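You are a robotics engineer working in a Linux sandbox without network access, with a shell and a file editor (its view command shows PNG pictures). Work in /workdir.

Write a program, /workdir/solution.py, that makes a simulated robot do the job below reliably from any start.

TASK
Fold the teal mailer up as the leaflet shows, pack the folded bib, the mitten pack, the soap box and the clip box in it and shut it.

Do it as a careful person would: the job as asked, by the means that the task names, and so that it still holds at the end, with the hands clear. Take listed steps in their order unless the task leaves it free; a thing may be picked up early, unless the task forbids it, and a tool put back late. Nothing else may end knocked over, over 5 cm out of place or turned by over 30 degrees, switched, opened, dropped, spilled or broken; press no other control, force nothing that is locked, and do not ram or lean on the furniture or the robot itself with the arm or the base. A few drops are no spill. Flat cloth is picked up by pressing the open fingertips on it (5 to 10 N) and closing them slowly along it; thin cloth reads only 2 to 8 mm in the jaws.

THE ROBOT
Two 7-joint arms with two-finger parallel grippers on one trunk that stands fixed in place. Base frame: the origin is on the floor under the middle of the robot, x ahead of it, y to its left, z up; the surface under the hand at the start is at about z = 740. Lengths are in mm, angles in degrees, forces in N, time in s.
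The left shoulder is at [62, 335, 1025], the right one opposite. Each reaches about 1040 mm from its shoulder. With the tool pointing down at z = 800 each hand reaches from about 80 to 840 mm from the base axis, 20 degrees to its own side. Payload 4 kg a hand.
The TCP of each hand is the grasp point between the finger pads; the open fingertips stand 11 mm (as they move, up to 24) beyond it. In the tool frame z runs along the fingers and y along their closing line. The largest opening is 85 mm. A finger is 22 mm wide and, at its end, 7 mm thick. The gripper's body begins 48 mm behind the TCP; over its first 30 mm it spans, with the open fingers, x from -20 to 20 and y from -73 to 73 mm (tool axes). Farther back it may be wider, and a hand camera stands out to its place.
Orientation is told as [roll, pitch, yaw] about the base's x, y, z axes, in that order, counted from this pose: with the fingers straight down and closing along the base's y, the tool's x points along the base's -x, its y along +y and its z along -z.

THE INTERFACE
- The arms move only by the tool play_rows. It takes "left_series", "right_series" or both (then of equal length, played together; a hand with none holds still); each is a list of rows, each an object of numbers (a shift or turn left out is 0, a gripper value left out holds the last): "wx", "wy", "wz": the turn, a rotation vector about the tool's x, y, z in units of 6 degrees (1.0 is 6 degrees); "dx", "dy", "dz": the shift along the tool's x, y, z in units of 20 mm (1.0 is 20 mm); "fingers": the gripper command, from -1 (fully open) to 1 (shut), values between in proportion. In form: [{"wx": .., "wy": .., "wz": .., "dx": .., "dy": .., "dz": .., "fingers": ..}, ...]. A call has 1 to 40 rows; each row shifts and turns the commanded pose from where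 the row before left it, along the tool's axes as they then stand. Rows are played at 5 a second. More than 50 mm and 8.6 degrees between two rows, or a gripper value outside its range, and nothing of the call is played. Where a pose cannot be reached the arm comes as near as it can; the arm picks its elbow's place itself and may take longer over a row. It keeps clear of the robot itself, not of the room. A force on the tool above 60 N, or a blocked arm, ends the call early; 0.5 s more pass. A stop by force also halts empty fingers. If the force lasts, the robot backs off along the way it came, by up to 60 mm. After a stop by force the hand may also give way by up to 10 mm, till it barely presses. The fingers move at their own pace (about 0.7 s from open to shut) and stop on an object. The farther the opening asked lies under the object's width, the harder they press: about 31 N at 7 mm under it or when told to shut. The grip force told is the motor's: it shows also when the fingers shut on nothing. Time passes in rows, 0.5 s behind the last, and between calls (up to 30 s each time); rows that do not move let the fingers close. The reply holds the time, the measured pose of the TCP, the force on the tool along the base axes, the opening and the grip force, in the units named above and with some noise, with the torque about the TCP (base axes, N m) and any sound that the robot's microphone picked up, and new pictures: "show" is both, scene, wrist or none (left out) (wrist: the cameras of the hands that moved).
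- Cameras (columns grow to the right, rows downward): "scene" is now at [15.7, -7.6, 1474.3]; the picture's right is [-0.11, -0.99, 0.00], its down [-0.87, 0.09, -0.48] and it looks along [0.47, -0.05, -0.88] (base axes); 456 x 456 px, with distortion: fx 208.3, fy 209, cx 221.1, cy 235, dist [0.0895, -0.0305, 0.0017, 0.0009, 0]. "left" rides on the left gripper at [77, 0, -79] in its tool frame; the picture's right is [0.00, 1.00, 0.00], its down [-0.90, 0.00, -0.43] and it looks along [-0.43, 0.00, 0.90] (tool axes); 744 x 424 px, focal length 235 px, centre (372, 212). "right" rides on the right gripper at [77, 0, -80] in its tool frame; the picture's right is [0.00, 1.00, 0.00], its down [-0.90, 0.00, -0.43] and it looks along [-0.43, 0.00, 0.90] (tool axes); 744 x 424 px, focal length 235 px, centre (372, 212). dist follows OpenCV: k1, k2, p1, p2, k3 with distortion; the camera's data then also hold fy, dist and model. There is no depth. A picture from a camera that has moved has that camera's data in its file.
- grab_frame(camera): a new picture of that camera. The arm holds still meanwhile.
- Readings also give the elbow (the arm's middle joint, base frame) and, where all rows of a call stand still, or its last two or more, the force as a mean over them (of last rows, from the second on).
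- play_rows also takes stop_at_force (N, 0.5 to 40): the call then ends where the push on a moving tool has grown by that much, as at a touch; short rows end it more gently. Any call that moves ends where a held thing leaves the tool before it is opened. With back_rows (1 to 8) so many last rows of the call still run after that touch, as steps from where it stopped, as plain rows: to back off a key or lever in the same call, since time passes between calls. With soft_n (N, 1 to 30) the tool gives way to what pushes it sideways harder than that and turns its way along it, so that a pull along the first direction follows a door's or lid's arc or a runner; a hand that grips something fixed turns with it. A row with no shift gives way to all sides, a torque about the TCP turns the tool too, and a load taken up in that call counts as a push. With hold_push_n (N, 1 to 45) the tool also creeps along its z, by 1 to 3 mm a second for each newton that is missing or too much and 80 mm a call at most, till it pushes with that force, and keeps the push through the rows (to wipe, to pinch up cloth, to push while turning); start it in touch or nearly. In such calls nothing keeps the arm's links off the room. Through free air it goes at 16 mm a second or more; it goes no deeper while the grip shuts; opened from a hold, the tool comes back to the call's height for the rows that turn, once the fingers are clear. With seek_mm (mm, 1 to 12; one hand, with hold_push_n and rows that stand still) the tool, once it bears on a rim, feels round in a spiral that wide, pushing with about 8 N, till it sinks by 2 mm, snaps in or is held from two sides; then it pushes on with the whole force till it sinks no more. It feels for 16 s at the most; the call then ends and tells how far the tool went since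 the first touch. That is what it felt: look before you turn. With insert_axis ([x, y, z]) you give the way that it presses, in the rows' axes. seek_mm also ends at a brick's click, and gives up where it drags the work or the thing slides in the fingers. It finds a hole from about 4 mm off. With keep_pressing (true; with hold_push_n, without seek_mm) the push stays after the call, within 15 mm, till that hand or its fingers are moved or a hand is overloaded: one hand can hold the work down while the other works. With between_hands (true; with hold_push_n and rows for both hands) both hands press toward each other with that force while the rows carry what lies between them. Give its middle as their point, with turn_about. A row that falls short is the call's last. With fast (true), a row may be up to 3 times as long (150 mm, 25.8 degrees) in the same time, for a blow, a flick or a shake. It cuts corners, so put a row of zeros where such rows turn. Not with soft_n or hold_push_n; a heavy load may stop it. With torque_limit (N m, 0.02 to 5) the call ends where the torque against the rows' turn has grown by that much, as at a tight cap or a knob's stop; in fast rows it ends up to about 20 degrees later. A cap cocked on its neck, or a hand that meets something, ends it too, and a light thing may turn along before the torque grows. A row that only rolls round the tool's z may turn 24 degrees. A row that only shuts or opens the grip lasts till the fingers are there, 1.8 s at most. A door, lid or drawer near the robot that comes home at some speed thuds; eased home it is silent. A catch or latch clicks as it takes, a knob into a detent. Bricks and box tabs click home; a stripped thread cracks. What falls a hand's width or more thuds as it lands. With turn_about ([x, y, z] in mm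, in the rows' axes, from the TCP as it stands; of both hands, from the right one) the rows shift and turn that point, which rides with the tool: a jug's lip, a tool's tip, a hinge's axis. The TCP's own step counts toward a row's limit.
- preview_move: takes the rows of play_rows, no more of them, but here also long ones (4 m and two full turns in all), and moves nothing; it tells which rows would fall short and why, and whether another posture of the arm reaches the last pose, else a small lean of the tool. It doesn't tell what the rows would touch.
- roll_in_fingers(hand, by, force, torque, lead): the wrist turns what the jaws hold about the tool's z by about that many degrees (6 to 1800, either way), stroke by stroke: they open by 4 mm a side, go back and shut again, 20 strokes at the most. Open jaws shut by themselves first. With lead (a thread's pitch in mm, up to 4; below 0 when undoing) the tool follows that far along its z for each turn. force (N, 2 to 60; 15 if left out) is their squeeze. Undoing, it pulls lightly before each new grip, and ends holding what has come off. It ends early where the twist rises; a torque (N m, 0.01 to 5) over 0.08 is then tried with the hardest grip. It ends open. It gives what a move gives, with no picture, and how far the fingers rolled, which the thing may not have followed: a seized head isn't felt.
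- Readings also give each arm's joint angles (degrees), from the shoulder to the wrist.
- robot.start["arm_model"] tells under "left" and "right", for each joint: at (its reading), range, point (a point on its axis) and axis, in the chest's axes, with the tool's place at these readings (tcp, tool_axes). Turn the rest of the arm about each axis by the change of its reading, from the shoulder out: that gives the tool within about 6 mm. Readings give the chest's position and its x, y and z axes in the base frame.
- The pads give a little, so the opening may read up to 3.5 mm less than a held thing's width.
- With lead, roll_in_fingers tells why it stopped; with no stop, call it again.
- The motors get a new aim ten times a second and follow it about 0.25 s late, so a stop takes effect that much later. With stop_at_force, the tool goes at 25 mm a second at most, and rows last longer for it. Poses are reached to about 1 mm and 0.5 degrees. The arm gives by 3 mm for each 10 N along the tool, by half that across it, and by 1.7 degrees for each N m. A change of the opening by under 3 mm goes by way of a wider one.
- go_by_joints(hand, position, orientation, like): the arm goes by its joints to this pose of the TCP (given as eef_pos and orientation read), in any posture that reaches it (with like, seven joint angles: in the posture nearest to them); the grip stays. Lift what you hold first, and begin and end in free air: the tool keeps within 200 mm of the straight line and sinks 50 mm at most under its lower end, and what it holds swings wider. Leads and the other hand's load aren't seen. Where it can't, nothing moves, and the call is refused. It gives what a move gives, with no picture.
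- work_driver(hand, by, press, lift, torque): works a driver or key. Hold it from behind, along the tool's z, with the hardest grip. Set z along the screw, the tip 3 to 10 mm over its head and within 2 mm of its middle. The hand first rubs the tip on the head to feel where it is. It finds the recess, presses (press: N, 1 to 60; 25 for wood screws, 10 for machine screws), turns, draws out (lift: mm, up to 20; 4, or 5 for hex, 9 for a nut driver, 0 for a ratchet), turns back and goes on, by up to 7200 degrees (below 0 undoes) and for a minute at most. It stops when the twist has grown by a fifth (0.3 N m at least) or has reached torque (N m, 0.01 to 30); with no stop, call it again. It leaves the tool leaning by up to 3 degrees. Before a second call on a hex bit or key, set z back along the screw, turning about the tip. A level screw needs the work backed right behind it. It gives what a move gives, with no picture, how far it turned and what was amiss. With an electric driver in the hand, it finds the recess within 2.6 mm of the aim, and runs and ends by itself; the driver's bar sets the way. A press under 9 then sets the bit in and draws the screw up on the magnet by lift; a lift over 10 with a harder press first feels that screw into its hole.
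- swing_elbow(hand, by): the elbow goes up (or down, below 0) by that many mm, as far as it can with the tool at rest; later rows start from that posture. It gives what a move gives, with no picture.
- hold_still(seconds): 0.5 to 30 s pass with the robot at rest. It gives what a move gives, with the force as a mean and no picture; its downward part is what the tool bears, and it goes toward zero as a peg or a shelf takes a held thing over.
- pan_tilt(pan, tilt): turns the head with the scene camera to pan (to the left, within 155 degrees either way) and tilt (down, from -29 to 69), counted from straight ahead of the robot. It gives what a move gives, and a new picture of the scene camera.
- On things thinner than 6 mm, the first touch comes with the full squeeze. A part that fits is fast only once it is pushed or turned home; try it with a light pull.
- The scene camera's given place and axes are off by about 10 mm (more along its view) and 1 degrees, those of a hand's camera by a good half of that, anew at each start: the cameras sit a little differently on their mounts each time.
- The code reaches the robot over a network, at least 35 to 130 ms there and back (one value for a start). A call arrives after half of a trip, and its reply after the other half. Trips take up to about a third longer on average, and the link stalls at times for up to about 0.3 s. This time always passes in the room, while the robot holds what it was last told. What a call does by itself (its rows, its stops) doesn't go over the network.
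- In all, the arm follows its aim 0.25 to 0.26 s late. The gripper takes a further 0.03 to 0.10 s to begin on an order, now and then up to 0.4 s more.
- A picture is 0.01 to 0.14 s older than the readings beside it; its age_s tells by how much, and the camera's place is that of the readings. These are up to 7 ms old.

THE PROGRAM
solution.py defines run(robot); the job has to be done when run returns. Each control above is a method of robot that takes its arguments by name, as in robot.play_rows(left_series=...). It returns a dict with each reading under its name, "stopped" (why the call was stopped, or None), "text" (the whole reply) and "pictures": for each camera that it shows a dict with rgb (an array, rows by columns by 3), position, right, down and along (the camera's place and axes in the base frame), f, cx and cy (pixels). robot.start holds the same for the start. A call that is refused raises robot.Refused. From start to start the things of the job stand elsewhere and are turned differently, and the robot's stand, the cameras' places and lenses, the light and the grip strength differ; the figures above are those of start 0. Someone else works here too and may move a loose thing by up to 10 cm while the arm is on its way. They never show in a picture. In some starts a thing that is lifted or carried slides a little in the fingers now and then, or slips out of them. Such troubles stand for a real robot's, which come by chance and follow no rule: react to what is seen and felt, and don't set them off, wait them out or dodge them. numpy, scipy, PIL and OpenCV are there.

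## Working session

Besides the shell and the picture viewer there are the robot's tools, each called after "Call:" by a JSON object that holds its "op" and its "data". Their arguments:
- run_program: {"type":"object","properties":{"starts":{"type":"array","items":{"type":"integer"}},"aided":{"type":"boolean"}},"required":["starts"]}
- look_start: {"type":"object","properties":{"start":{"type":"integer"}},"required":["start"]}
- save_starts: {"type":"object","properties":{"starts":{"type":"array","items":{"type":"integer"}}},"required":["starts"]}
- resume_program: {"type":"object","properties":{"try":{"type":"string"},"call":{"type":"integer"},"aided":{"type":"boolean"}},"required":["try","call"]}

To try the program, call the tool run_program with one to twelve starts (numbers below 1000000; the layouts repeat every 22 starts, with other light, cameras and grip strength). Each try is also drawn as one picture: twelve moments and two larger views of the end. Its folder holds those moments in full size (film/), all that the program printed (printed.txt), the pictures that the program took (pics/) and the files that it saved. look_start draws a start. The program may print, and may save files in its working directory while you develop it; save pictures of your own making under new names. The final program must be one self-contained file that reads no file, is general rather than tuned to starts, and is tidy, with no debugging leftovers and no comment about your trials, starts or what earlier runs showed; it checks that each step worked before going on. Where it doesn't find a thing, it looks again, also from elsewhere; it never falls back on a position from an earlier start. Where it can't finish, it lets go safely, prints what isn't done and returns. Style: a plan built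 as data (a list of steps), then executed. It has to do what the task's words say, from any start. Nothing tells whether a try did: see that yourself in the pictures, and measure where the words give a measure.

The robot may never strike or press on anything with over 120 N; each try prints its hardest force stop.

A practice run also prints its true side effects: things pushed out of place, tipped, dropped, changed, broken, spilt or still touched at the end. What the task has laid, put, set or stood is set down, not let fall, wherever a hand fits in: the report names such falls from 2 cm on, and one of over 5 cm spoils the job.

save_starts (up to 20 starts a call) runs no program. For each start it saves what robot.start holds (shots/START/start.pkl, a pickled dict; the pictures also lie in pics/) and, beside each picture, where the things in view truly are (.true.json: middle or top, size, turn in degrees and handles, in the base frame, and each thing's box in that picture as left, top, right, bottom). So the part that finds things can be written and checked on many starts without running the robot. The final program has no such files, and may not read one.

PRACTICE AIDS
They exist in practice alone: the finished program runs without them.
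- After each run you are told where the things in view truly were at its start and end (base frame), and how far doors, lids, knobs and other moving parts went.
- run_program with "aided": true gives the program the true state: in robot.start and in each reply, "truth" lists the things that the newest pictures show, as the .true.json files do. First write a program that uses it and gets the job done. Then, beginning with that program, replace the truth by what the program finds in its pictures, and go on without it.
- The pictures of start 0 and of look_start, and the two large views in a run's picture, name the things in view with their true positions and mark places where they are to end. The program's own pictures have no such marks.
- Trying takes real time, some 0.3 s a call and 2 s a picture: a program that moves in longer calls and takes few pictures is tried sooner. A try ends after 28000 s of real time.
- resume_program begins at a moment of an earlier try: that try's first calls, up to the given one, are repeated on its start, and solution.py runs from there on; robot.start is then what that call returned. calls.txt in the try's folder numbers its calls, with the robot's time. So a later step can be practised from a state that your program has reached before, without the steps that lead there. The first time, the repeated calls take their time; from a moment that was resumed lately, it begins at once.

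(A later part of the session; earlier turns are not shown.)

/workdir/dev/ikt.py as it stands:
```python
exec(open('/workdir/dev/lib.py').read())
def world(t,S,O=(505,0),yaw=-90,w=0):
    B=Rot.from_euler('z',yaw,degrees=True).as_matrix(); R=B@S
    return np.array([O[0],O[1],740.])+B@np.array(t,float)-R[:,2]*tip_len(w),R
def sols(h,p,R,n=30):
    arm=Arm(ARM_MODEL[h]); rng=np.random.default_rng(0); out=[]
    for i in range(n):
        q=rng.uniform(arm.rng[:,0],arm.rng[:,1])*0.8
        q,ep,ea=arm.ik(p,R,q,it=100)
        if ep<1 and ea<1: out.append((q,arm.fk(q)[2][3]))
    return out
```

```bash
cd /workdir; cat dev/seq.py; echo -----; cat dev/geo.py; ls runs/028_start20 runs/042_start20
```

```text
def dwell(b,h,s):
    while s>0: b.robot.hold_still(seconds=min(30,s)); s-=30; b.n+=1
    b.go(**{h:[(None,)]})
def sg(h): return 1 if h=='right' else -1
def oth(h): return HANDS[h=='left']
def ears(b,h):
    M=lambda w:mirror(w,sg(h)); go=lambda w,**k:b.go(**{h:M(w)},**k)
    t,R=back_ear(-40); t=t+[0,18,0]; b.joints=False
    b.jump(h,*M([(t+[70,0,90],R)])[0],0)
    go([(t+[40,0,5],R),(t,R)]); b.see('at ear'); a0=-40
    for a in (60,163):
        go([back_ear(x) for x in steps(a0,a,8)]); b.see(f'ear {a}'); a0=a
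    dwell(b,h,15); b.see('held'); b.log=False
    go([back_ear(x) for x in steps(a0,85,8)]); t=back_ear(85)[0]
    go([(t+[20,-20,90],)]); b.see('free')
    t,R=front_ear(-32)
    b.jump(h,*M([(t+[0,0,90],R)])[0],0); b.joints=False; b.log=True
    go([(t,R)]+[front_ear(x) for x in steps(-32,150,8)]); b.see('ear')
    dwell(b,h,15); b.see('held')
    go([front_ear(x) for x in steps(150,75,8)]+[(front_ear(75)[0]+[10,0,90],)]); b.see('free')
def grip_front(b,h,u=75):
    s=sg(h); R=lean(0,0,0 if s>0 else 180)
    b.jump(h,(s*u,-61,120),R,36)
    b.go(**{h:[((s*u,-60.5,38),)]}); b.go(**{h:[(None,None,0),(None,),(None,),(None,)]}); b.see('gripped')
def front_pose(h,pitch=0,u=75):
    s=sg(h); Q=rotm((-1,0,0),pitch); H=np.array([0,60.5,1.35])
    return H+Q@(np.array([s*u,-60.5,38])-H),Q@lean(0,0,0 if s>0 else 180),None,8
def release(b,h,w=36,z=130):
    b.go(**{h:[(None,None,w),(None,),(None,)]}); up(b,h,z)
def flap(b,h):
    M=lambda w:mirror(w,sg(h)); go=lambda w,**k:b.go(**{h:M(w)},**k); o=oth(h)
    t,R=flap_push(7)
    b.jump(h,*M([(t+[40,0,90],R)])[0],0)
    b.go(**{o:[front_pose(o,15)]}); b.see('lifted')
    go([(t+[35,0,0],R),(t,R,None,10)]); b.see('under')
    go([flap_push(a) for a in steps(7,22,5)]); b.go(**{o:[front_pose(o)]}); b.see('lowered')
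    go([flap_push(a) for a in steps(22,102,5)]); b.see('102')
    go([flap_push(a) for a in steps(102,50,5)]+[(flap_push(50)[0]+[40,0,10],),(flap_push(50)[0]+[60,0,80],)]); b.see('free')
def upright(b,h):
    M=lambda w:mirror(w,sg(h)); go=lambda w,**k:b.go(**{h:M(w)},**k); R=lean(0,20,180)
    b.jump(h,*M([((230,60,260),R)])[0],0)
    go([((200,170,230),),((70,170,205),)]); b.see('behind')
    go([((70,100,215),),((70,50,220),None,None,8)]); b.see('pushed')
    go([((70,110,220),),((230,110,240),)]); b.see('free')
def mover(b,h):
    M=lambda w:mirror(w,sg(h))
    return (lambda w,**k:b.go(**{h:M(w)},**k)),(lambda t,R,w:b.jump(h,*M([(t,R)])[0],w))
def roll(b,h):
    go,jump=mover(b,h)
    jump(*straddle(230,280,150)[:3])
    go([straddle(230,280,75)[:3],straddle(170,220,75)[:3],straddle(130,180,100)[:3]])
    go([straddle(*p) for p in ((90,140,105),(65,115,90),(58,108,70),(58,108,50))]); b.see('half')
    go([roll_down(a) for a in (40,50,60,70)]); b.see('70')
    go([straddle(88,106,12),straddle(95,105,12),(None,),(None,None,0),(None,),(None,),(None,)]); b.see('shut')
def grip_wall(b,h):
    go,jump=mover(b,h)
    go([(None,None,30),(None,),((100,0,30),),((100,-25,30),)]); go([(None,None,0),(None,),(None,),(None,)])
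def fold_wing(b,h):
    go,jump=mover(b,h); t,R=wing(-25); t=t+[0,12,0]
    jump(t+[70,0,80],R,0); go([(t+[40,0,5],R),(t,R)]); b.see('at wing'); a0=-20
    for a in (60,150):
        go([wing(x) for x in steps(a0,a,8)]); b.see(f'wing {a}'); a0=a
    dwell(b,h,15); b.see('held')
    go([wing(x) for x in steps(150,75,8)]+[(wing(75)[0]+[50,-10,60],)]); b.see('free')
def pin_wall(b,h):
    go,jump=mover(b,h); t,R=wall_pin()
    jump(t+[40,0,80],R,40); go([(t+[0,0,12],)]); go([(t+[0,0,-10],None,None,2)],stop_at_force=6)
    ax=b.cmd[h][1].T@np.array([0,0,-1.])
    b.go(**{h:[(None,)]*6},hold_push_n=20,keep_pressing=True,insert_axis=[float(a) for a in ax]); b.see('pinned')
def seat(b,h):
    go,jump=mover(b,h); R=lean(0,0,270)
    go([((101,0,85),R),(None,None,0),(None,),(None,),((100,0,72),)]); go([((100,0,50),None,None,2)],stop_at_force=25); b.see('seated')
    go([((100,0,130),)])
def fold_wing(b,h,top=160):
    go,jump=mover(b,h); t,R=wing(-25); t=t+[0,12,0]
    jump(t+[70,0,80],R,0); go([(t+[40,0,5],R),(t,R)]); b.see('at wing'); a0=-20
    for a in (60,110,top):
        go([wing(x) for x in steps(a0,a,8)]); b.see(f'wing {a}'); a0=a
    dwell(b,h,15); b.see('held')
    go([wing(x) for x in steps(top,75,8)]+[(wing(75)[0]+[50,-10,60],)]); b.see('free')
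def fold_tuck(b,h,u=40):
    go,jump=mover(b,h); t,R=tuck_press(0,90,u)
    jump(t+[60,-20,50],R,0); go([(t+[0,0,12],)],show='wrist'); b.see('above')
    go([(t+[0,0,-10],None,None,2)],stop_at_force=5); b.see('touch')
    go([(t+[0,-25,-2],None,None,5)]); b.see('ahead')
    go([(t+[0,-30,-14],None,None,3),(None,),(None,)]); b.see('down')
    a0=45
    for a in (60,90,120,142):
        go([(*tuck_press(x,88,u),None,5) for x in steps(a0,a,6)]); b.see(f'tuck {a}'); a0=a
    dwell(b,h,20); b.see('held')
    go([tuck_press(x,88,u) for x in steps(142,70,6)]); up(b,h,260); b.see('free')
def fold_tuck(b,h,u=38,top=150):
    go,jump=mover(b,h); R=tuck_press(0)[1]; t=np.array([u,62,239.])
    jump(t+[60,-20,50],R,40); go([(t+[0,0,12],)],show='wrist'); b.see('above')
    go([(t+[0,0,-10],None,None,2)],stop_at_force=5); b.see('touch'); t=b.tip(h)*[sg(h),1,1]
    go([(None,),(None,),(t+[0,-26,0],None,None,4)],hold_push_n=9); b.see('ahead')
    go([(t+[0,-30,-16],None,None,3),(None,),(None,)]); b.see('down')
    a0=45
    for a in (60,90,120,top):
        go([(*tuck_press(x,u),None,5) for x in steps(a0,a,6)]); b.see(f'tuck {a}'); a0=a
    dwell(b,h,20); b.see('held')
    go([tuck_press(x,u) for x in steps(top,70,6)]); up(b,h,260); b.see('free')
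def shut(b,h):
    go,jump=mover(b,h); t,R,w,_=close_lid(95); t=t+[0,8,0]
    jump(t+[20,0,90],R,85); go([(t,R)]); b.see('astride')
    go([close_lid(x) for x in steps(92,62,6)]); b.see('62')
    go([close_lid(x) for x in steps(62,44,6)]); b.see('44')
    go([close_lid(*x) for x in ((40,100),(36,112),(32,115))]); b.see('32')
    go([close_lid(*x) for x in ((28,115),(24,112),(20,108),(16,102))]); b.see('16')
    go([close_lid(14)]); b.see('opened')
    go([close_lid(x) for x in (10,6,3)]); b.see('3')
    t=close_lid(0)[0]; go([(t+[0,0,-10],None,None,2)],stop_at_force=10); b.see('pressed')
    go([(t+[0,0,8],None,None,2),(t+[0,0,25],None,None,5)]); b.see('eased'); up(b,h,200); b.see('free')
def shut(b,h):
    go,jump=mover(b,h); R=lean(0,0,180); u=35
    jump((u+20,52,270),R,60); go([((u,52,222),)]); b.see('above')
    go([((u,52,200),None,None,6),((u,50,182),None,None,6),((u,48,170),None,None,6)]); b.see('down')
    go([pinch_lid(90,112)]); b.see('90')
    go([pinch_lid(x,112) for x in steps(90,45,5)]); b.see('45')
    go([pinch_lid(x,110) for x in steps(45,30,5)]); b.see('30')
    go([pinch_lid(x,108) for x in steps(30,22,4)]); b.see('22')
    go([pinch_lid(x,104) for x in steps(22,14,4)]); b.see('14')
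    go([press_lid(12)]); b.see('opened')
    go([press_lid(x) for x in (8,5,3)]); b.see('3')
    t=press_lid(0)[0]; go([(t+[0,0,-10],None,None,2)],stop_at_force=10); b.see('pressed')
    go([(t+[0,0,8],None,None,2),(t+[0,0,25],None,None,5)]); b.see('eased')
    dwell(b,h,10); b.see('later')
    go([(t+[0,0,-10],None,None,2)],stop_at_force=10); dwell(b,h,60); b.see('pressed')
    go([(t+[0,0,8],None,None,2),(t+[0,0,25],None,None,5)]); b.see('eased'); up(b,h,200); b.see('free')
-----
import cv2
from PIL import Image
exec(open('/workdir/dev/ikt.py').read()); exec(open('/workdir/dev/model.py').read())
def prism(poly,hx,step=2.5):
    poly=np.array(poly,float); pts=[]
    for a,b in zip(poly,np.roll(poly,-1,0)):
        for t in np.linspace(0,1,int(np.linalg.norm(b-a)/step)+2): pts.append(a+(b-a)*t)
    pts=np.array(pts); return np.concatenate([np.c_[np.full(len(pts),x),pts] for x in np.linspace(-hx,hx,5)])
_G={}
def gripper(w):
    """points, measured from the middle between the fingertips, tool axes"""
    w=round(w)
    if w in _G: return _G[w]
    g=w/2; L=tip_len(w); k=(85-w)/85; parts={}
    dy=69-7*k; dz=-(98-10*k)
    f=[prism([(g,0),(g+7,0),(g+8,-37),(g,-37)],11),prism([(g+7,-8),(g+31.5,-48),(g+31.5,-56),(g+2,-50),(g+7,-37)],13.5),
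       prism([(g+31.5,-50),(dy+2,dz+5),(dy,dz-6),(37,-L-88)],13.5),prism([(g+2,-42),(g+13,-42),(19,-L-78),(7,-L-78)],19.5)]
    parts['tip']=np.concatenate([f[0],f[0]*[1,-1,1]]); F=np.concatenate(f[1:]); parts['link']=np.concatenate([F,F*[1,-1,1]])
    a=np.radians(np.arange(0,360,8)); parts['body']=np.concatenate([np.c_[r*np.cos(a),r*np.sin(a),np.full(len(a),-L-z)] for z,r in [(z,38.5) for z in range(78,150,5)]+[(z,47) for z in range(150,330,10)]])
    parts['cam']=prism([(-22,-70-L),(22,-70-L),(22,-115-L),(-22,-115-L)],22)+[77,0,0]
    parts['block']=prism([(-20,-72-L),(20,-72-L),(20,-150-L),(-20,-150-L)],10)+[-46,0,0]
    _G[w]=parts; return parts
def cloud(t,R,w): return {k:np.array(t,float)+v@R.T for k,v in gripper(w).items()}
def pdist(P,name,T):
    R,t=T[name]; Q=(P-t)@R; poly=np.array(PANELS[name][3],float); a=poly; b=np.roll(poly,-1,0); d=b-a
    rel=Q[:,None,:2]-a; s=np.clip((rel*d).sum(2)/(d*d).sum(1),0,1); e=np.linalg.norm(rel-s[...,None]*d,axis=2).min(1)
    cr=d[:,0]*rel[...,1]-d[:,1]*rel[...,0]; inside=(cr>=-1e-6).all(1)|(cr<=1e-6).all(1)
    return (np.hypot(np.where(inside,0,e),Q[:,2]-1.35)-1.35).min()
def clear(t,R,w,ang,lim=8,other=None):
    C=cloud(t,R,w); T=placed(ang); out=[]
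    for k,P in C.items():
        if P[:,2].min()<lim: out.append(f'{k}/table {P[:,2].min():.0f}')
        for n in PANELS:
            d=pdist(P,n,T)
            if d<lim: out.append(f'{k}/{n} {d:.0f}')
    if other is not None:
        from scipy.spatial import cKDTree
        d=cKDTree(np.concatenate(list(cloud(*other).values()))).query(np.concatenate(list(C.values())))[0].min()
        if d<40: out.append(f'HAND {d:.0f}')
    return ', '.join(out)
def reach(h,t,R,w,O=(510,0)):
    p,S=world(t,R,O=O,w=w); q,ep,ea=posture(Arm(ARM_MODEL[h]),h,p,S); sh=np.array([62,335*(1 if h=='left' else -1),1025])
    return f'd{np.linalg.norm(p-309*S[:,2]-sh):.0f} j6 {q[5]:.0f} j7 {q[6]:.0f}'+(f' MISS {ep:.0f} {ea:.0f}' if ep>1 or ea>1 else '')
def draw(frames,file='/workdir/pics/a.png',s=1.0):
    rows=[]
    for hands,ang in frames:
        T=placed(ang); ims=[]
        for ax,org in (((0,2),(260,270)),((1,2),(200,270)),((0,1),(260,200))):
            im=np.full((int(340*s),int(520*s),3),255,'u1'); px=lambda P:np.c_[org[0]+P[:,ax[0]],org[1]-P[:,ax[1]]]*s
            for (t,R,w),col in zip(hands,((90,90,90),(200,120,120))):
                for P in cloud(t,R,w).values():
                    q=px(P).astype(int); ok=(q>=0).all(1)&(q[:,0]<im.shape[1])&(q[:,1]<im.shape[0]); im[q[ok,1],q[ok,0]]=col
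            for n in PANELS:
                P=np.c_[PANELS[n][3],np.full(len(PANELS[n][3]),1.35)]@T[n][0].T+T[n][1]; cv2.polylines(im,[px(P).astype('i4')],True,(0,140,140),1)
            ims.append(im)
        rows.append(np.hstack(ims))
    Image.fromarray(np.vstack(rows)).save(file)
runs/028_start20:
calls.txt
film
film.png
pics
printed.txt
solution.py

runs/042_start20:
calls.txt
film
film.png
pics
printed.txt
solution.py
```

```bash
cd /workdir; for r in 028 031 032 033; do echo "=== $r"; awk '/^def run\(/{p=1} p' runs/${r}_start20/solution.py | cut -c1-240; done; cat runs/028_start20/printed.txt | cut -c1-200 | head -70
```

```text
=== 028
def run(robot):
    b=Bot(robot); b.truthbox(); b.log=False
    b.jump('left',(-92,98,60),lean(90,15,90),85); hold(b,'left',-92,98,18); b.see('pinned'); b.truthbox()
    b.jump('right',clamp(0)[0]+[0,-15,60],clamp(0)[1],50)
    b.go(right=[(clamp(0)[0]+[0,-8,0],),clamp(0)])
    b.go(right=[clamp(a) for a in steps(0,58,4)]); b.see('ramped')
    b.log=True
    b.go(right=[clamp(59,d=22,w=25),(*wall_grip(80,60,60),4),(None,None,0),(None,),(None,)]); b.see('grip')
    b.go(right=[wall_grip(80,a,a,r=40) for a in steps(60,100,6)]); b.see('up')
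    b.go(right=[wall_grip(80,a,max(a,90),r=40) for a in steps(100,46,6)]); b.see('half')
    b.log=False
    up(b,'left',120); b.go(left=[((-300,60,200),)]); b.log=True
    b.go(right=[wall_grip(80,a,90,r=40) for a in steps(46,0,6)]); b.see('down')
    b.go(right=[wall_grip(80,0,a,r=40) for a in steps(90,115,6)]); b.see('over')
    b.log=False
    b.go(right=[wall_grip(80,0,a,r=40) for a in steps(115,62,6)]); b.see('back')
    b.jump('left',(-203,0,60),lean(0,0,180),85); hold(b,'left',-203,0,12)
    b.go(right=[(None,None,40),(None,)]); b.see('free')
    b.go(right=[(wall_grip(80,0,62,r=110)[0],)])
    b.jump('right',(200,200,230),lid_push(40)[1],0)
    b.see(); b.truthbox(); b.log=True; b.strict=False
    b.go(right=[(lid_push(36)[0]+[120,0,20],),lid_push(36)]); b.see('behind')
    a0=36
    for a in (90,125,150):
        b.go(right=[lid_push(x) for x in steps(a0,a,4)]); b.see(f'lid {a}'); a0=a
    b.go(right=[lid_push(x) for x in steps(a0,62,4)]); b.see('free')
    b.go(right=[(lid_push(62)[0]+[150,0,60],)],show='wrist')
=== 031
def run(robot):
    b=Bot(robot); b.truthbox(); b.w['right']=0
    b.go(left=[(None,)]*6,hold_push_n=28,keep_pressing=True)
    b.go(right=[(lid_push(36)[0]+[120,0,20],),lid_push(36)])
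    a0=36
    for a in (135,150,160,170):
        b.log=True
        b.go(right=[lid_push(x) for x in steps(a0,a,3)]); b.see(f'lid {a}'); a0=a
        if a>=160:
            b.log=False; b.go(right=[lid_push(x) for x in steps(a0,70,3)]); b.see('free'); a0=70
    b.go(right=[(lid_push(70)[0]+[200,0,30],),((250,-160,230),),((-20,-130,120),front_push(50)[1]),front_push(50)]); b.see()
    a0=50
    for a in (130,150,160,170):
        b.log=True
        b.go(right=[front_push(x) for x in steps(a0,a,5)]); b.see(f'front {a}'); a0=a
        if a>=150:
            b.log=False; b.go(right=[front_push(x) for x in steps(a0,65,5)]); b.see('free'); a0=65
    up(b,'right',150)
    for i in range(4):
        for k in range(2): robot.hold_still(seconds=30)
        b.see('wait')
=== 032
def run(robot):
    b=Bot(robot); b.truthbox(); b.w['right']=0
    b.go(left=[(None,)]*6,hold_push_n=22,keep_pressing=True)
    b.go(right=[(lid_push(36)[0]+[120,0,20],),lid_push(36)])
    b.go(right=[lid_push(x) for x in steps(36,143,3)]); b.see('143')
    t=lid_push(143)[0]
    b.go(right=[(t+[0,0,-11],None,None,3)]); b.see('pressed')
    robot.hold_still(seconds=30); b.go(right=[(None,)]); b.see('30 s')
    b.log=False; b.go(right=[lid_push(x) for x in steps(143,75,3)]); b.see('free')
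    b.go(right=[(lid_push(75)[0]+[200,0,30],),((250,-160,230),),((-40,-130,120),front_push(50)[1]),front_push(50,-40)]); b.see()
    b.log=True
    b.go(right=[front_push(x,-40) for x in steps(50,143,5)]); b.see('143')
    t=front_push(143,-40)[0]
    b.go(right=[(t+[0,0,-11],None,None,3)]); b.see('pressed')
    robot.hold_still(seconds=30); b.go(right=[(None,)]); b.see('30 s')
    b.log=False; b.go(right=[front_push(x,-40) for x in steps(143,75,5)]); b.see('free')
    up(b,'right',150)
    robot.hold_still(seconds=30); b.see('wait')
=== 033
def run(robot):
    b=Bot(robot); b.truthbox(); b.w['right']=0
    b.go(left=[(None,)]*6,hold_push_n=22,keep_pressing=True)
    b.log=False
    b.go(right=[(lid_push(36)[0]+[120,0,20],),lid_push(36)])
    b.go(right=[lid_push(x) for x in steps(36,143,3)])
    t=lid_push(143)[0]; b.log=True
    b.go(right=[(t+[0,-3,-17],None,None,3)]); b.see('pressed')
    dwell(b,'right',60); b.see('60 s')
    b.log=False; b.go(right=[lid_push(x) for x in steps(143,80,3)]); b.see('free')
    b.go(right=[(lid_push(80)[0]+[200,0,30],),((250,-160,230),),((-40,-130,120),front_push(50)[1]),front_push(50,-40)])
    b.go(right=[front_push(x,-40) for x in steps(50,143,5)])
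    t=front_push(143,-40)[0]; b.log=True
    b.go(right=[(t+[0,0,-14],None,None,3)]); b.see('pressed')
    dwell(b,'right',45); b.see('45 s')
    b.log=False; b.go(right=[front_push(x,-40) for x in steps(143,75,5)])
    up(b,'right',150); b.go(right=[((200,-90,160),)]); b.see('free'); b.truthbox(); b.log=True
    ears(b,'right')
    b.jump('right',(203,0,100),lean(0,0,0),85); hold(b,'right',203,0,15)
    up(b,'left',100); b.see(); b.truthbox()
    ears(b,'left')
    6 pinned 509,-1,742 y-89 t0 
    11 ramped 538,-2,798 y-88 t54 BW=47 FW=5 LBE=-1 L=7
12  r tip[ 81.  -19.9 139.8] e[ 1.1 -0.4  0. ] 0.6 F[-0.4 -2.  -0.8] w3.5 oF[ 0.6 -1.8 17.7]  
    13 grip 540,-2,797 y-88 t56 BW=52 FW=4 LBE=-1 L=5
14  r tip[ 78.7  84.8 161.9] e[-1.4 -3.4  2.1] 0.8 F[-1.8 -5.5  2.5] w3.5 oF[ 0.3  0.1 17.7]  
    15 up 579,0,805 y-88 t96 BW=93 FW=5 LBE=-1 L=3
16  r tip[ 79.5 -20.6 128.6] e[-0.5  2.5  0.4] 1.2 F[-4.2  5.  -2.8] w3.6 oF[-0.1 -1.2 16.6]  
    17 half 531,-1,787 y-88 t47 BW=47 FW=40 L=1
20  r tip[ 80.5 -60.8  41.1] e[ 0.5 -0.4 -0.2] 0.3 F[ 0.8 -0.7  1.9] w2.8 oF[ 0.6  0.7 -0.2]  
    21 down 509,-3,743 y-89 t1 BW=37 FW=88
22  r tip[ 80.9 -44.   39. ] e[ 0.9 -0.5  1.5] 0.2 F[-0.3 -0.2  1.3] w2.8 oF[ 0.   0.4 -0.1]  
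    23 over 510,-4,743 y-89 t1 BW=37 FW=113
    25 back 508,-3,743 y-89 t1 BW=36 FW=61
    31 free 508,-3,742 y-89 t0 FW=57
    35  508,-3,742 y-89 t0 BW=36 FW=57
36  r tip[ 35.1 270.7 119.2] e[4.  3.6 3.4] 0.5 F[6.  6.1 4. ] w0.1 oF[-0.7 -2.1 13.3]  
    37 behind 508,-2,745 y-89 t2 FW=57 LOW=2
38  r tip[ 33.5  72.2 213.3] e[-1.5 -0.8  0.4] 0.4 F[ 0.1 -0.3  0.5] w0.1 oF[-1.8 -2.3 12.2]  
    39 lid 90 508,-2,742 y-89 t0 BW=86 L=6 TF=2
40  r tip[ 33.1 -15.6 131.9] e[-1.9 -1.   0.1] 0.2 F[ 0.4  2.3 -0.7] w0.1 oF[-0.9 -2.6 12.2]  
    41 lid 125 508,-2,742 y-89 t0 BW=120 L=8 TF=1
42  r tip[ 33.5 -45.6  76.1] e[-1.4  0.4  0.3] 0.4 F[-0.6  2.3  1.8] w0.1 oF[-1.6 -1.5 11.2]  
    43 lid 150 507,-2,742 y-89 t0 FW=57 LBE=-4 L=19 TF=1
44  r tip[ 29.  185.5 185.9] e[-2.  -1.1 -0.5] 0.2 F[-0.7 -0.2 -1. ] w0.1 oF[-1.5 -1.5 12.4]  
    45 free 507,-2,742 y-89 t0 BW=69 LBE=-1 L=6 TF=1
46  r tip[180.2 185.1 246.3] e[-0.8 -1.6 -0.1] 0.2 F[-0.2  0.5 -0.1] w0.1 oF[-0.9 -2.1 12. ]  
```

Call:
{"op": "run_program", "data": {"starts": [0,1,2,3,4,5,6,7,8,9,10]}}

```text
start 0: the program crashed; ended at 5 s after 4 calls; force stops 0; side effects: none; picture: runs/043_start0/film.png
truly, at the start (base frame, mm): teal mailer middle [590.0, -63.0, 741.0], turned -107.0 degrees; folded bib middle [553.0, 210.0, 748.0], turned -49.0 degrees; teal mailer inside top [594.0, -64.0, 743.0], turned -107.0 degrees; mitten pack middle [537.0, 321.0, 748.0], turned 35.0 degrees; soap box middle [542.0, -471.0, 749.0], turned 72.0 degrees; clip box middle [746.0, -412.0, 748.0], turned 40.0 degrees; teal mailer right inner wall middle [530.0, -258.0, 741.0], turned to 0.0 degrees (shut 90.0, open 0.0); teal mailer right wall top middle [540.0, -225.0, 741.0], turned to 0.0 degrees (shut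 90.0, open 0.0); teal mailer right outer wall middle [550.0, -192.0, 741.0], turned to -0.0 degrees (shut 90.0, open 0.0); teal mailer right back ear middle [640.0, -211.0, 741.0], turned to 0.0 degrees (shut 90.0, open 0.0); teal mailer right front ear middle [466.0, -157.0, 741.0], turned to -0.0 degrees (shut 90.0, open 0.0); teal mailer left front ear middle [541.0, 85.0, 741.0], turned to -0.0 degrees (shut 90.0, open 0.0); teal mailer front wall middle [503.0, -36.0, 741.0], turned to 0.0 degrees (shut 90.0, open 0.0); teal mailer right lid wing middle [731.0, -227.0, 741.0], turned to 0.0 degrees (shut 90.0, open 0.0); teal mailer left outer wall middle [630.0, 66.0, 741.0], turned to -0.0 degrees (shut 90.0, open 0.0); teal mailer left wall top middle [640.0, 99.0, 741.0], turned to 0.0 degrees (shut 90.0, open 0.0)
truly, at the end (base frame, mm): teal mailer middle [590.0, -63.0, 741.0], turned -107.0 degrees; folded bib middle [553.0, 210.0, 748.0], turned -49.0 degrees; teal mailer inside top [594.0, -64.0, 743.0], turned -107.0 degrees; mitten pack middle [537.0, 321.0, 748.0], turned 35.0 degrees; soap box middle [542.0, -471.0, 749.0], turned 72.0 degrees; clip box middle [746.0, -412.0, 748.0], turned 40.0 degrees; teal mailer right inner wall middle [530.0, -258.0, 741.0], turned to 0.0 degrees (shut 90.0, open 0.0); teal mailer right wall top middle [540.0, -225.0, 741.0], turned to 0.0 degrees (shut 90.0, open 0.0); teal mailer right front ear middle [466.0, -157.0, 741.0], turned to -0.0 degrees (shut 90.0, open 0.0); teal mailer right outer wall middle [550.0, -192.0, 741.0], turned to -0.0 degrees (shut 90.0, open 0.0); teal mailer left front ear middle [541.0, 85.0, 741.0], turned to -0.0 degrees (shut 90.0, open 0.0); teal mailer right back ear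 middle [640.0, -211.0, 741.0], turned to 0.0 degrees (shut 90.0, open 0.0); teal mailer front wall middle [503.0, -36.0, 741.0], turned to 0.0 degrees (shut 90.0, open 0.0); teal mailer left inner wall middle [650.0, 132.0, 741.0], turned to 0.0 degrees (shut 90.0, open 0.0); teal mailer left wall top middle [640.0, 99.0, 741.0], turned to 0.0 degrees (shut 90.0, open 0.0); teal mailer left outer wall middle [630.0, 66.0, 741.0], turned to -0.0 degrees (shut 90.0, open 0.0)
truly, parts that move: teal mailer right inner wall turns from 90 (shut) to 0 (open) degrees: 0 at the start, 0 to 0 on the way, 0 at the end; teal mailer right wall top turns from 90 (shut) to 0 (open) degrees: 0 at the start, 0 to 0 on the way, 0 at the end; teal mailer right outer wall turns from 90 (shut) to 0 (open) degrees: -0 at the start, -0 to -0 on the way, -0 at the end; teal mailer right back ear turns from 90 (shut) to 0 (open) degrees: 0 at the start, 0 to 0 on the way, 0 at the end; teal mailer right front ear turns from 90 (shut) to 0 (open) degrees: -0 at the start, -0 to -0 on the way, -0 at the end; teal mailer left front ear turns from 90 (shut) to 0 (open) degrees: -0 at the start, -0 to -0 on the way, -0 at the end; teal mailer front wall turns from 90 (shut) to 0 (open) degrees: 0 at the start, 0 to 0 on the way, 0 at the end; teal mailer right lid wing turns from 90 (shut) to 0 (open) degrees: 0 at the start, 0 to 0 on the way, 0 at the end
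Traceback (most recent call last):
  File "solution.py", line 704, in run
    for h in HANDS: Tool(b,h,mirrored=h=='left').fly(camera_at(*spot),230)
                    ~~~~~~~~~~~~~~~~~~~~~~~~~~~~~~~~^^^^^^^^^^^^^^^^^^^^^^
  File "solution.py", line 347, in fly
    self.rise(height)
    ~~~~~~~~~^^^^^^^^
  File "solution.py", line 342, in rise
    if self.tip[2] < height - 2:
       ^^^^^^^^
  File "solution.py", line 328, in tip
    return self.flip @ seen_from(self.place, self.body.pose(self.hand)[0])
                                             ~~~~~~~~~~~~~~^^^^^^^^^^^
  File "solution.py", line 233, in pose
    position, turn = self.measured(hand)
                     ~~~~~~~~~~~~~^^^^^^
  File "solution.py", line 222, in measured
    turn = Rotation.from_euler('xyz', self.reading[hand + '_orientation'], degrees=True).as_matrix()
                                      ~~~~~~~~~~~~^^^^^^^^^^^^^^^^^^^^^^^
KeyError: 'left_orientation'

start 1: the program crashed; ended at 5 s after 5 calls; force stops 0; side effects: none; picture: runs/043_start1/film.png
truly, at the start (base frame, mm): teal mailer middle [592.0, -10.0, 741.0], turned -126.0 degrees; folded bib middle [777.0, 320.0, 748.0], turned -109.0 degrees; teal mailer inside top [596.0, -13.0, 743.0], turned -126.0 degrees; mitten pack middle [556.0, 374.0, 748.0], turned -51.0 degrees; soap box middle [564.0, -260.0, 749.0], turned -29.0 degrees; clip box middle [558.0, -346.0, 748.0], turned -23.0 degrees; teal mailer right wall top middle [494.0, -149.0, 741.0], turned to 0.0 degrees (shut 90.0, open 0.0); teal mailer right inner wall middle [474.0, -176.0, 741.0], turned to 0.0 degrees (shut 90.0, open 0.0); teal mailer right outer wall middle [514.0, -120.0, 741.0], turned to -0.0 degrees (shut 90.0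, open 0.0); teal mailer right back ear middle [592.0, -166.0, 741.0], turned to 0.0 degrees (shut 90.0, open 0.0); teal mailer right front ear middle [445.0, -61.0, 741.0], turned to -0.0 degrees (shut 90.0, open 0.0); teal mailer left front ear middle [593.0, 146.0, 741.0], turned to -0.0 degrees (shut 90.0, open 0.0); teal mailer right lid wing middle [674.0, -211.0, 741.0], turned to 0.0 degrees (shut 90.0, open 0.0); teal mailer back wall middle [667.0, -64.0, 741.0], turned to -0.0 degrees (shut 90.0, open 0.0); teal mailer front wall middle [518.0, 43.0, 741.0], turned to 0.0 degrees (shut 90.0, open 0.0); teal mailer lid middle [741.0, -117.0, 741.0], turned to -0.0 degrees (shut 90.0, open 0.0)
truly, at the end (base frame, mm): teal mailer middle [592.0, -10.0, 741.0], turned -126.0 degrees; folded bib middle [777.0, 320.0, 748.0], turned -109.0 degrees; teal mailer inside top [596.0, -13.0, 743.0], turned -126.0 degrees; mitten pack middle [556.0, 374.0, 748.0], turned -51.0 degrees; soap box middle [564.0, -260.0, 749.0], turned -29.0 degrees; clip box middle [558.0, -346.0, 748.0], turned -23.0 degrees; teal mailer right inner wall middle [474.0, -176.0, 741.0], turned to 0.0 degrees (shut 90.0, open 0.0); teal mailer right wall top middle [494.0, -149.0, 741.0], turned to 0.0 degrees (shut 90.0, open 0.0); teal mailer right outer wall middle [514.0, -120.0, 741.0], turned to -0.0 degrees (shut 90.0, open 0.0); teal mailer right back ear middle [592.0, -166.0, 741.0], turned to 0.0 degrees (shut 90.0, open 0.0); teal mailer left front ear middle [593.0, 146.0, 741.0], turned to -0.0 degrees (shut 90.0, open 0.0); teal mailer right front ear middle [445.0, -61.0, 741.0], turned to -0.0 degrees (shut 90.0, open 0.0); teal mailer front wall middle [518.0, 43.0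, 741.0], turned to 0.0 degrees (shut 90.0, open 0.0); teal mailer right lid wing middle [674.0, -211.0, 741.0], turned to 0.0 degrees (shut 90.0, open 0.0); teal mailer left outer wall middle [671.0, 99.0, 741.0], turned to -0.0 degrees (shut 90.0, open 0.0); teal mailer left wall top middle [691.0, 128.0, 741.0], turned to 0.0 degrees (shut 90.0, open 0.0)
truly, parts that move: teal mailer right wall top turns from 90 (shut) to 0 (open) degrees: 0 at the start, 0 to 0 on the way, 0 at the end; teal mailer right inner wall turns from 90 (shut) to 0 (open) degrees: 0 at the start, 0 to 0 on the way, 0 at the end; teal mailer right outer wall turns from 90 (shut) to 0 (open) degrees: -0 at the start, -0 to -0 on the way, -0 at the end; teal mailer right back ear turns from 90 (shut) to 0 (open) degrees: 0 at the start, 0 to 0 on the way, 0 at the end; teal mailer right front ear turns from 90 (shut) to 0 (open) degrees: -0 at the start, -0 to -0 on the way, -0 at the end; teal mailer left front ear turns from 90 (shut) to 0 (open) degrees: -0 at the start, -0 to -0 on the way, -0 at the end; teal mailer right lid wing turns from 90 (shut) to 0 (open) degrees: 0 at the start, 0 to 0 on the way, 0 at the end; teal mailer back wall turns from 90 (shut) to 0 (open) degrees: -0 at the start, -0 to -0 on the way, -0 at the end
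Traceback (most recent call last):
  File "solution.py", line 704, in run
    for h in HANDS: Tool(b,h,mirrored=h=='left').fly(camera_at(*spot),230)
                    ~~~~~~~~~~~~~~~~~~~~~~~~~~~~~~~~^^^^^^^^^^^^^^^^^^^^^^
  File "solution.py", line 347, in fly
    self.rise(height)
    ~~~~~~~~~^^^^^^^^
  File "solution.py", line 342, in rise
    if self.tip[2] < height - 2:
       ^^^^^^^^
  File "solution.py", line 328, in tip
    return self.flip @ seen_from(self.place, self.body.pose(self.hand)[0])
                                             ~~~~~~~~~~~~~~^^^^^^^^^^^
  File "solution.py", line 233, in pose
    position, turn = self.measured(hand)
                     ~~~~~~~~~~~~~^^^^^^
  File "solution.py", line 222, in measured
    turn = Rotation.from_euler('xyz', self.reading[hand + '_orientation'], degrees=True).as_matrix()
                                      ~~~~~~~~~~~~^^^^^^^^^^^^^^^^^^^^^^^
KeyError: 'left_orientation'

start 2: the program crashed; ended at 3 s after 4 calls; force stops 0; side effects: none; picture: runs/043_start2/film.png
truly, at the start (base frame, mm): teal mailer middle [525.0, 111.0, 741.0], turned -96.0 degrees; folded bib middle [780.0, 312.0, 748.0], turned 17.0 degrees; teal mailer inside top [529.0, 111.0, 743.0], turned -96.0 degrees; mitten pack middle [753.0, 444.0, 748.0], turned 39.0 degrees; soap box middle [781.0, -232.0, 749.0], turned 75.0 degrees; clip box middle [684.0, -184.0, 748.0], turned -49.0 degrees; teal mailer right inner wall middle [505.0, -92.0, 741.0], turned to 0.0 degrees (shut 90.0, open 0.0); teal mailer right wall top middle [508.0, -58.0, 741.0], turned to 0.0 degrees (shut 90.0, open 0.0); teal mailer right outer wall middle [512.0, -23.0, 741.0], turned to -0.0 degrees (shut 90.0, open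 0.0); teal mailer left inner wall middle [545.0, 314.0, 741.0], turned to 0.0 degrees (shut 90.0, open 0.0); teal mailer right back ear middle [603.0, -24.0, 741.0], turned to 0.0 degrees (shut 90.0, open 0.0); teal mailer left wall top middle [542.0, 280.0, 741.0], turned to 0.0 degrees (shut 90.0, open 0.0); teal mailer left outer wall middle [538.0, 246.0, 741.0], turned to -0.0 degrees (shut 90.0, open 0.0); teal mailer right front ear middle [422.0, -6.0, 741.0], turned to -0.0 degrees (shut 90.0, open 0.0); teal mailer left front ear middle [447.0, 246.0, 741.0], turned to -0.0 degrees (shut 90.0, open 0.0); teal mailer left back ear middle [628.0, 229.0, 741.0], turned to 0.0 degrees (shut 90.0, open 0.0)
truly, at the end (base frame, mm): teal mailer middle [525.0, 111.0, 741.0], turned -96.0 degrees; folded bib middle [780.0, 312.0, 748.0], turned 17.0 degrees; teal mailer inside top [529.0, 111.0, 743.0], turned -96.0 degrees; mitten pack middle [753.0, 444.0, 748.0], turned 39.0 degrees; soap box middle [781.0, -232.0, 749.0], turned 75.0 degrees; clip box middle [684.0, -184.0, 748.0], turned -49.0 degrees; teal mailer left front ear middle [447.0, 246.0, 741.0], turned to -0.0 degrees (shut 90.0, open 0.0); teal mailer left outer wall middle [538.0, 246.0, 741.0], turned to -0.0 degrees (shut 90.0, open 0.0); teal mailer left wall top middle [542.0, 280.0, 741.0], turned to 0.0 degrees (shut 90.0, open 0.0); teal mailer left inner wall middle [545.0, 314.0, 741.0], turned to 0.0 degrees (shut 90.0, open 0.0); teal mailer front wall middle [434.0, 120.0, 741.0], turned to 0.0 degrees (shut 90.0, open 0.0); teal mailer right inner wall middle [505.0, -92.0, 741.0], turned to 0.0 degrees (shut 90.0, open 0.0); teal mailer left back ear middle [628.0, 229.0, 741.0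], turned to 0.0 degrees (shut 90.0, open 0.0); teal mailer right wall top middle [508.0, -58.0, 741.0], turned to 0.0 degrees (shut 90.0, open 0.0); teal mailer back wall middle [617.0, 102.0, 741.0], turned to -0.0 degrees (shut 90.0, open 0.0); teal mailer right outer wall middle [512.0, -23.0, 741.0], turned to -0.0 degrees (shut 90.0, open 0.0)
truly, parts that move: teal mailer right inner wall turns from 90 (shut) to 0 (open) degrees: 0 at the start, 0 to 0 on the way, 0 at the end; teal mailer right wall top turns from 90 (shut) to 0 (open) degrees: 0 at the start, 0 to 0 on the way, 0 at the end; teal mailer right outer wall turns from 90 (shut) to 0 (open) degrees: -0 at the start, -0 to -0 on the way, -0 at the end; teal mailer left inner wall turns from 90 (shut) to 0 (open) degrees: 0 at the start, 0 to 0 on the way, 0 at the end; teal mailer right back ear turns from 90 (shut) to 0 (open) degrees: 0 at the start, 0 to 0 on the way, 0 at the end; teal mailer left wall top turns from 90 (shut) to 0 (open) degrees: 0 at the start, 0 to 0 on the way, 0 at the end; teal mailer left outer wall turns from 90 (shut) to 0 (open) degrees: -0 at the start, -0 to -0 on the way, -0 at the end; teal mailer right front ear turns from 90 (shut) to 0 (open) degrees: -0 at the start, -0 to -0 on the way, -0 at the end
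Traceback (most recent call last):
  File "solution.py", line 704, in run
    for h in HANDS: Tool(b,h,mirrored=h=='left').fly(camera_at(*spot),230)
                    ~~~~~~~~~~~~~~~~~~~~~~~~~~~~~~~~^^^^^^^^^^^^^^^^^^^^^^
  File "solution.py", line 347, in fly
    self.rise(height)
    ~~~~~~~~~^^^^^^^^
  File "solution.py", line 342, in rise
    if self.tip[2] < height - 2:
       ^^^^^^^^
  File "solution.py", line 328, in tip
    return self.flip @ seen_from(self.place, self.body.pose(self.hand)[0])
                                             ~~~~~~~~~~~~~~^^^^^^^^^^^
  File "solution.py", line 233, in pose
    position, turn = self.measured(hand)
                     ~~~~~~~~~~~~~^^^^^^
  File "solution.py", line 222, in measured
    turn = Rotation.from_euler('xyz', self.reading[hand + '_orientation'], degrees=True).as_matrix()
                                      ~~~~~~~~~~~~^^^^^^^^^^^^^^^^^^^^^^^
KeyError: 'left_orientation'

start 3: the program crashed; ended at 19 s after 4 calls; force stops 0; side effects: none; picture: runs/043_start3/film.png
truly, at the start (base frame, mm): teal mailer middle [507.0, -370.0, 741.0], turned -140.0 degrees; folded bib middle [701.0, -105.0, 748.0], turned -30.0 degrees; teal mailer inside top [510.0, -373.0, 743.0], turned -140.0 degrees; mitten pack middle [888.0, -422.0, 748.0], turned 55.0 degrees; clip box middle [278.0, -568.0, 748.0], turned 51.0 degrees; teal mailer right back ear middle [467.0, -521.0, 741.0], turned to 0.0 degrees (shut 90.0, open 0.0); teal mailer right lid wing middle [535.0, -585.0, 741.0], turned to 0.0 degrees (shut 90.0, open 0.0); teal mailer right inner wall middle [350.0, -500.0, 741.0], turned to 0.0 degrees (shut 90.0, open 0.0); teal mailer right wall top middle [376.0, -478.0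, 741.0], turned to 0.0 degrees (shut 90.0, open 0.0); teal mailer right outer wall middle [403.0, -456.0, 741.0], turned to -0.0 degrees (shut 90.0, open 0.0); teal mailer left front ear middle [547.0, -219.0, 741.0], turned to -0.0 degrees (shut 90.0, open 0.0); teal mailer back wall middle [566.0, -441.0, 741.0], turned to -0.0 degrees (shut 90.0, open 0.0); teal mailer lid middle [624.0, -511.0, 741.0], turned to -0.0 degrees (shut 90.0, open 0.0); teal mailer right front ear middle [352.0, -381.0, 741.0], turned to -0.0 degrees (shut 90.0, open 0.0); teal mailer front wall middle [449.0, -299.0, 741.0], turned to 0.0 degrees (shut 90.0, open 0.0); teal mailer tuck flap middle [679.0, -577.0, 741.0], turned to -0.0 degrees (shut 90.0, open 0.0)
truly, at the end (base frame, mm): teal mailer middle [507.0, -370.0, 741.0], turned -140.0 degrees; folded bib middle [701.0, -105.0, 748.0], turned -30.0 degrees; teal mailer inside top [510.0, -373.0, 743.0], turned -140.0 degrees; mitten pack middle [888.0, -422.0, 748.0], turned 55.0 degrees; clip box middle [278.0, -568.0, 748.0], turned 51.0 degrees; teal mailer left front ear middle [547.0, -219.0, 741.0], turned to -0.0 degrees (shut 90.0, open 0.0); teal mailer front wall middle [449.0, -299.0, 741.0], turned to 0.0 degrees (shut 90.0, open 0.0); teal mailer left outer wall middle [611.0, -284.0, 741.0], turned to -0.0 degrees (shut 90.0, open 0.0); teal mailer left wall top middle [638.0, -262.0, 741.0], turned to 0.0 degrees (shut 90.0, open 0.0); teal mailer left inner wall middle [665.0, -240.0, 741.0], turned to 0.0 degrees (shut 90.0, open 0.0); teal mailer right front ear middle [352.0, -381.0, 741.0], turned to -0.0 degrees (shut 90.0, open 0.0); teal mailer left back ear middle [663.0, -359.0, 741.0], turned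 to 0.0 degrees (shut 90.0, open 0.0); teal mailer back wall middle [566.0, -441.0, 741.0], turned to -0.0 degrees (shut 90.0, open 0.0); teal mailer right outer wall middle [403.0, -456.0, 741.0], turned to -0.0 degrees (shut 90.0, open 0.0); teal mailer right wall top middle [376.0, -478.0, 741.0], turned to 0.0 degrees (shut 90.0, open 0.0); teal mailer right back ear middle [467.0, -521.0, 741.0], turned to 0.0 degrees (shut 90.0, open 0.0)
truly, parts that move: teal mailer right back ear turns from 90 (shut) to 0 (open) degrees: 0 at the start, 0 to 0 on the way, 0 at the end; teal mailer right lid wing turns from 90 (shut) to 0 (open) degrees: 0 at the start, 0 to 0 on the way, 0 at the end; teal mailer right inner wall turns from 90 (shut) to 0 (open) degrees: 0 at the start, 0 to 0 on the way, 0 at the end; teal mailer right wall top turns from 90 (shut) to 0 (open) degrees: 0 at the start, 0 to 0 on the way, 0 at the end; teal mailer right outer wall turns from 90 (shut) to 0 (open) degrees: -0 at the start, -0 to -0 on the way, -0 at the end; teal mailer left front ear turns from 90 (shut) to 0 (open) degrees: -0 at the start, -0 to -0 on the way, -0 at the end; teal mailer back wall turns from 90 (shut) to 0 (open) degrees: -0 at the start, -0 to -0 on the way, -0 at the end; teal mailer lid turns from 90 (shut) to 0 (open) degrees: -0 at the start, -0 to -0 on the way, -0 at the end
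Traceback (most recent call last):
  File "solution.py", line 704, in run
    for h in HANDS: Tool(b,h,mirrored=h=='left').fly(camera_at(*spot),230)
                    ~~~~~~~~~~~~~~~~~~~~~~~~~~~~~~~~^^^^^^^^^^^^^^^^^^^^^^
  File "solution.py", line 347, in fly
    self.rise(height)
    ~~~~~~~~~^^^^^^^^
  File "solution.py", line 342, in rise
    if self.tip[2] < height - 2:
       ^^^^^^^^
  File "solution.py", line 328, in tip
    return self.flip @ seen_from(self.place, self.body.pose(self.hand)[0])
                                             ~~~~~~~~~~~~~~^^^^^^^^^^^
  File "solution.py", line 233, in pose
    position, turn = self.measured(hand)
                     ~~~~~~~~~~~~~^^^^^^
  File "solution.py", line 222, in measured
    turn = Rotation.from_euler('xyz', self.reading[hand + '_orientation'], degrees=True).as_matrix()
                                      ~~~~~~~~~~~~^^^^^^^^^^^^^^^^^^^^^^^
KeyError: 'left_orientation'

start 4: the program crashed; ended at 4 s after 5 calls; force stops 0; side effects: none; picture: runs/043_start4/film.png
truly, at the start (base frame, mm): teal mailer middle [521.0, 4.0, 741.0], turned -104.0 degrees; folded bib middle [800.0, 197.0, 748.0], turned 98.0 degrees; teal mailer inside top [524.0, 3.0, 743.0], turned -104.0 degrees; mitten pack middle [626.0, 332.0, 748.0], turned -22.0 degrees; soap box middle [503.0, -457.0, 749.0], turned -31.0 degrees; clip box middle [572.0, -364.0, 748.0], turned 160.0 degrees; teal mailer left wall top middle [563.0, 168.0, 741.0], turned to 0.0 degrees (shut 90.0, open 0.0); teal mailer left outer wall middle [554.0, 134.0, 741.0], turned to -0.0 degrees (shut 90.0, open 0.0); teal mailer left front ear middle [464.0, 149.0, 741.0], turned to -0.0 degrees (shut 90.0, open 0.0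); teal mailer left inner wall middle [572.0, 201.0, 741.0], turned to 0.0 degrees (shut 90.0, open 0.0); teal mailer right inner wall middle [470.0, -194.0, 741.0], turned to 0.0 degrees (shut 90.0, open 0.0); teal mailer right wall top middle [478.0, -161.0, 741.0], turned to 0.0 degrees (shut 90.0, open 0.0); teal mailer left back ear middle [640.0, 104.0, 741.0], turned to 0.0 degrees (shut 90.0, open 0.0); teal mailer right outer wall middle [487.0, -127.0, 741.0], turned to -0.0 degrees (shut 90.0, open 0.0); teal mailer front wall middle [432.0, 26.0, 741.0], turned to 0.0 degrees (shut 90.0, open 0.0); teal mailer right back ear middle [577.0, -142.0, 741.0], turned to 0.0 degrees (shut 90.0, open 0.0)
truly, at the end (base frame, mm): teal mailer middle [521.0, 4.0, 741.0], turned -104.0 degrees; folded bib middle [800.0, 197.0, 748.0], turned 98.0 degrees; teal mailer inside top [524.0, 3.0, 743.0], turned -104.0 degrees; mitten pack middle [626.0, 332.0, 748.0], turned -22.0 degrees; soap box middle [503.0, -457.0, 749.0], turned -31.0 degrees; clip box middle [572.0, -364.0, 748.0], turned 160.0 degrees; teal mailer right inner wall middle [470.0, -194.0, 741.0], turned to 0.0 degrees (shut 90.0, open 0.0); teal mailer right wall top middle [478.0, -161.0, 741.0], turned to 0.0 degrees (shut 90.0, open 0.0); teal mailer left front ear middle [464.0, 149.0, 741.0], turned to -0.0 degrees (shut 90.0, open 0.0); teal mailer left inner wall middle [572.0, 201.0, 741.0], turned to 0.0 degrees (shut 90.0, open 0.0); teal mailer right outer wall middle [487.0, -127.0, 741.0], turned to -0.0 degrees (shut 90.0, open 0.0); teal mailer left wall top middle [563.0, 168.0, 741.0], turned to 0.0 degrees (shut 90.0, open 0.0); teal mailer left outer wall middle [554.0, 134.0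, 741.0], turned to -0.0 degrees (shut 90.0, open 0.0); teal mailer right back ear middle [577.0, -142.0, 741.0], turned to 0.0 degrees (shut 90.0, open 0.0); teal mailer right front ear middle [401.0, -97.0, 741.0], turned to -0.0 degrees (shut 90.0, open 0.0); teal mailer left back ear middle [640.0, 104.0, 741.0], turned to 0.0 degrees (shut 90.0, open 0.0)
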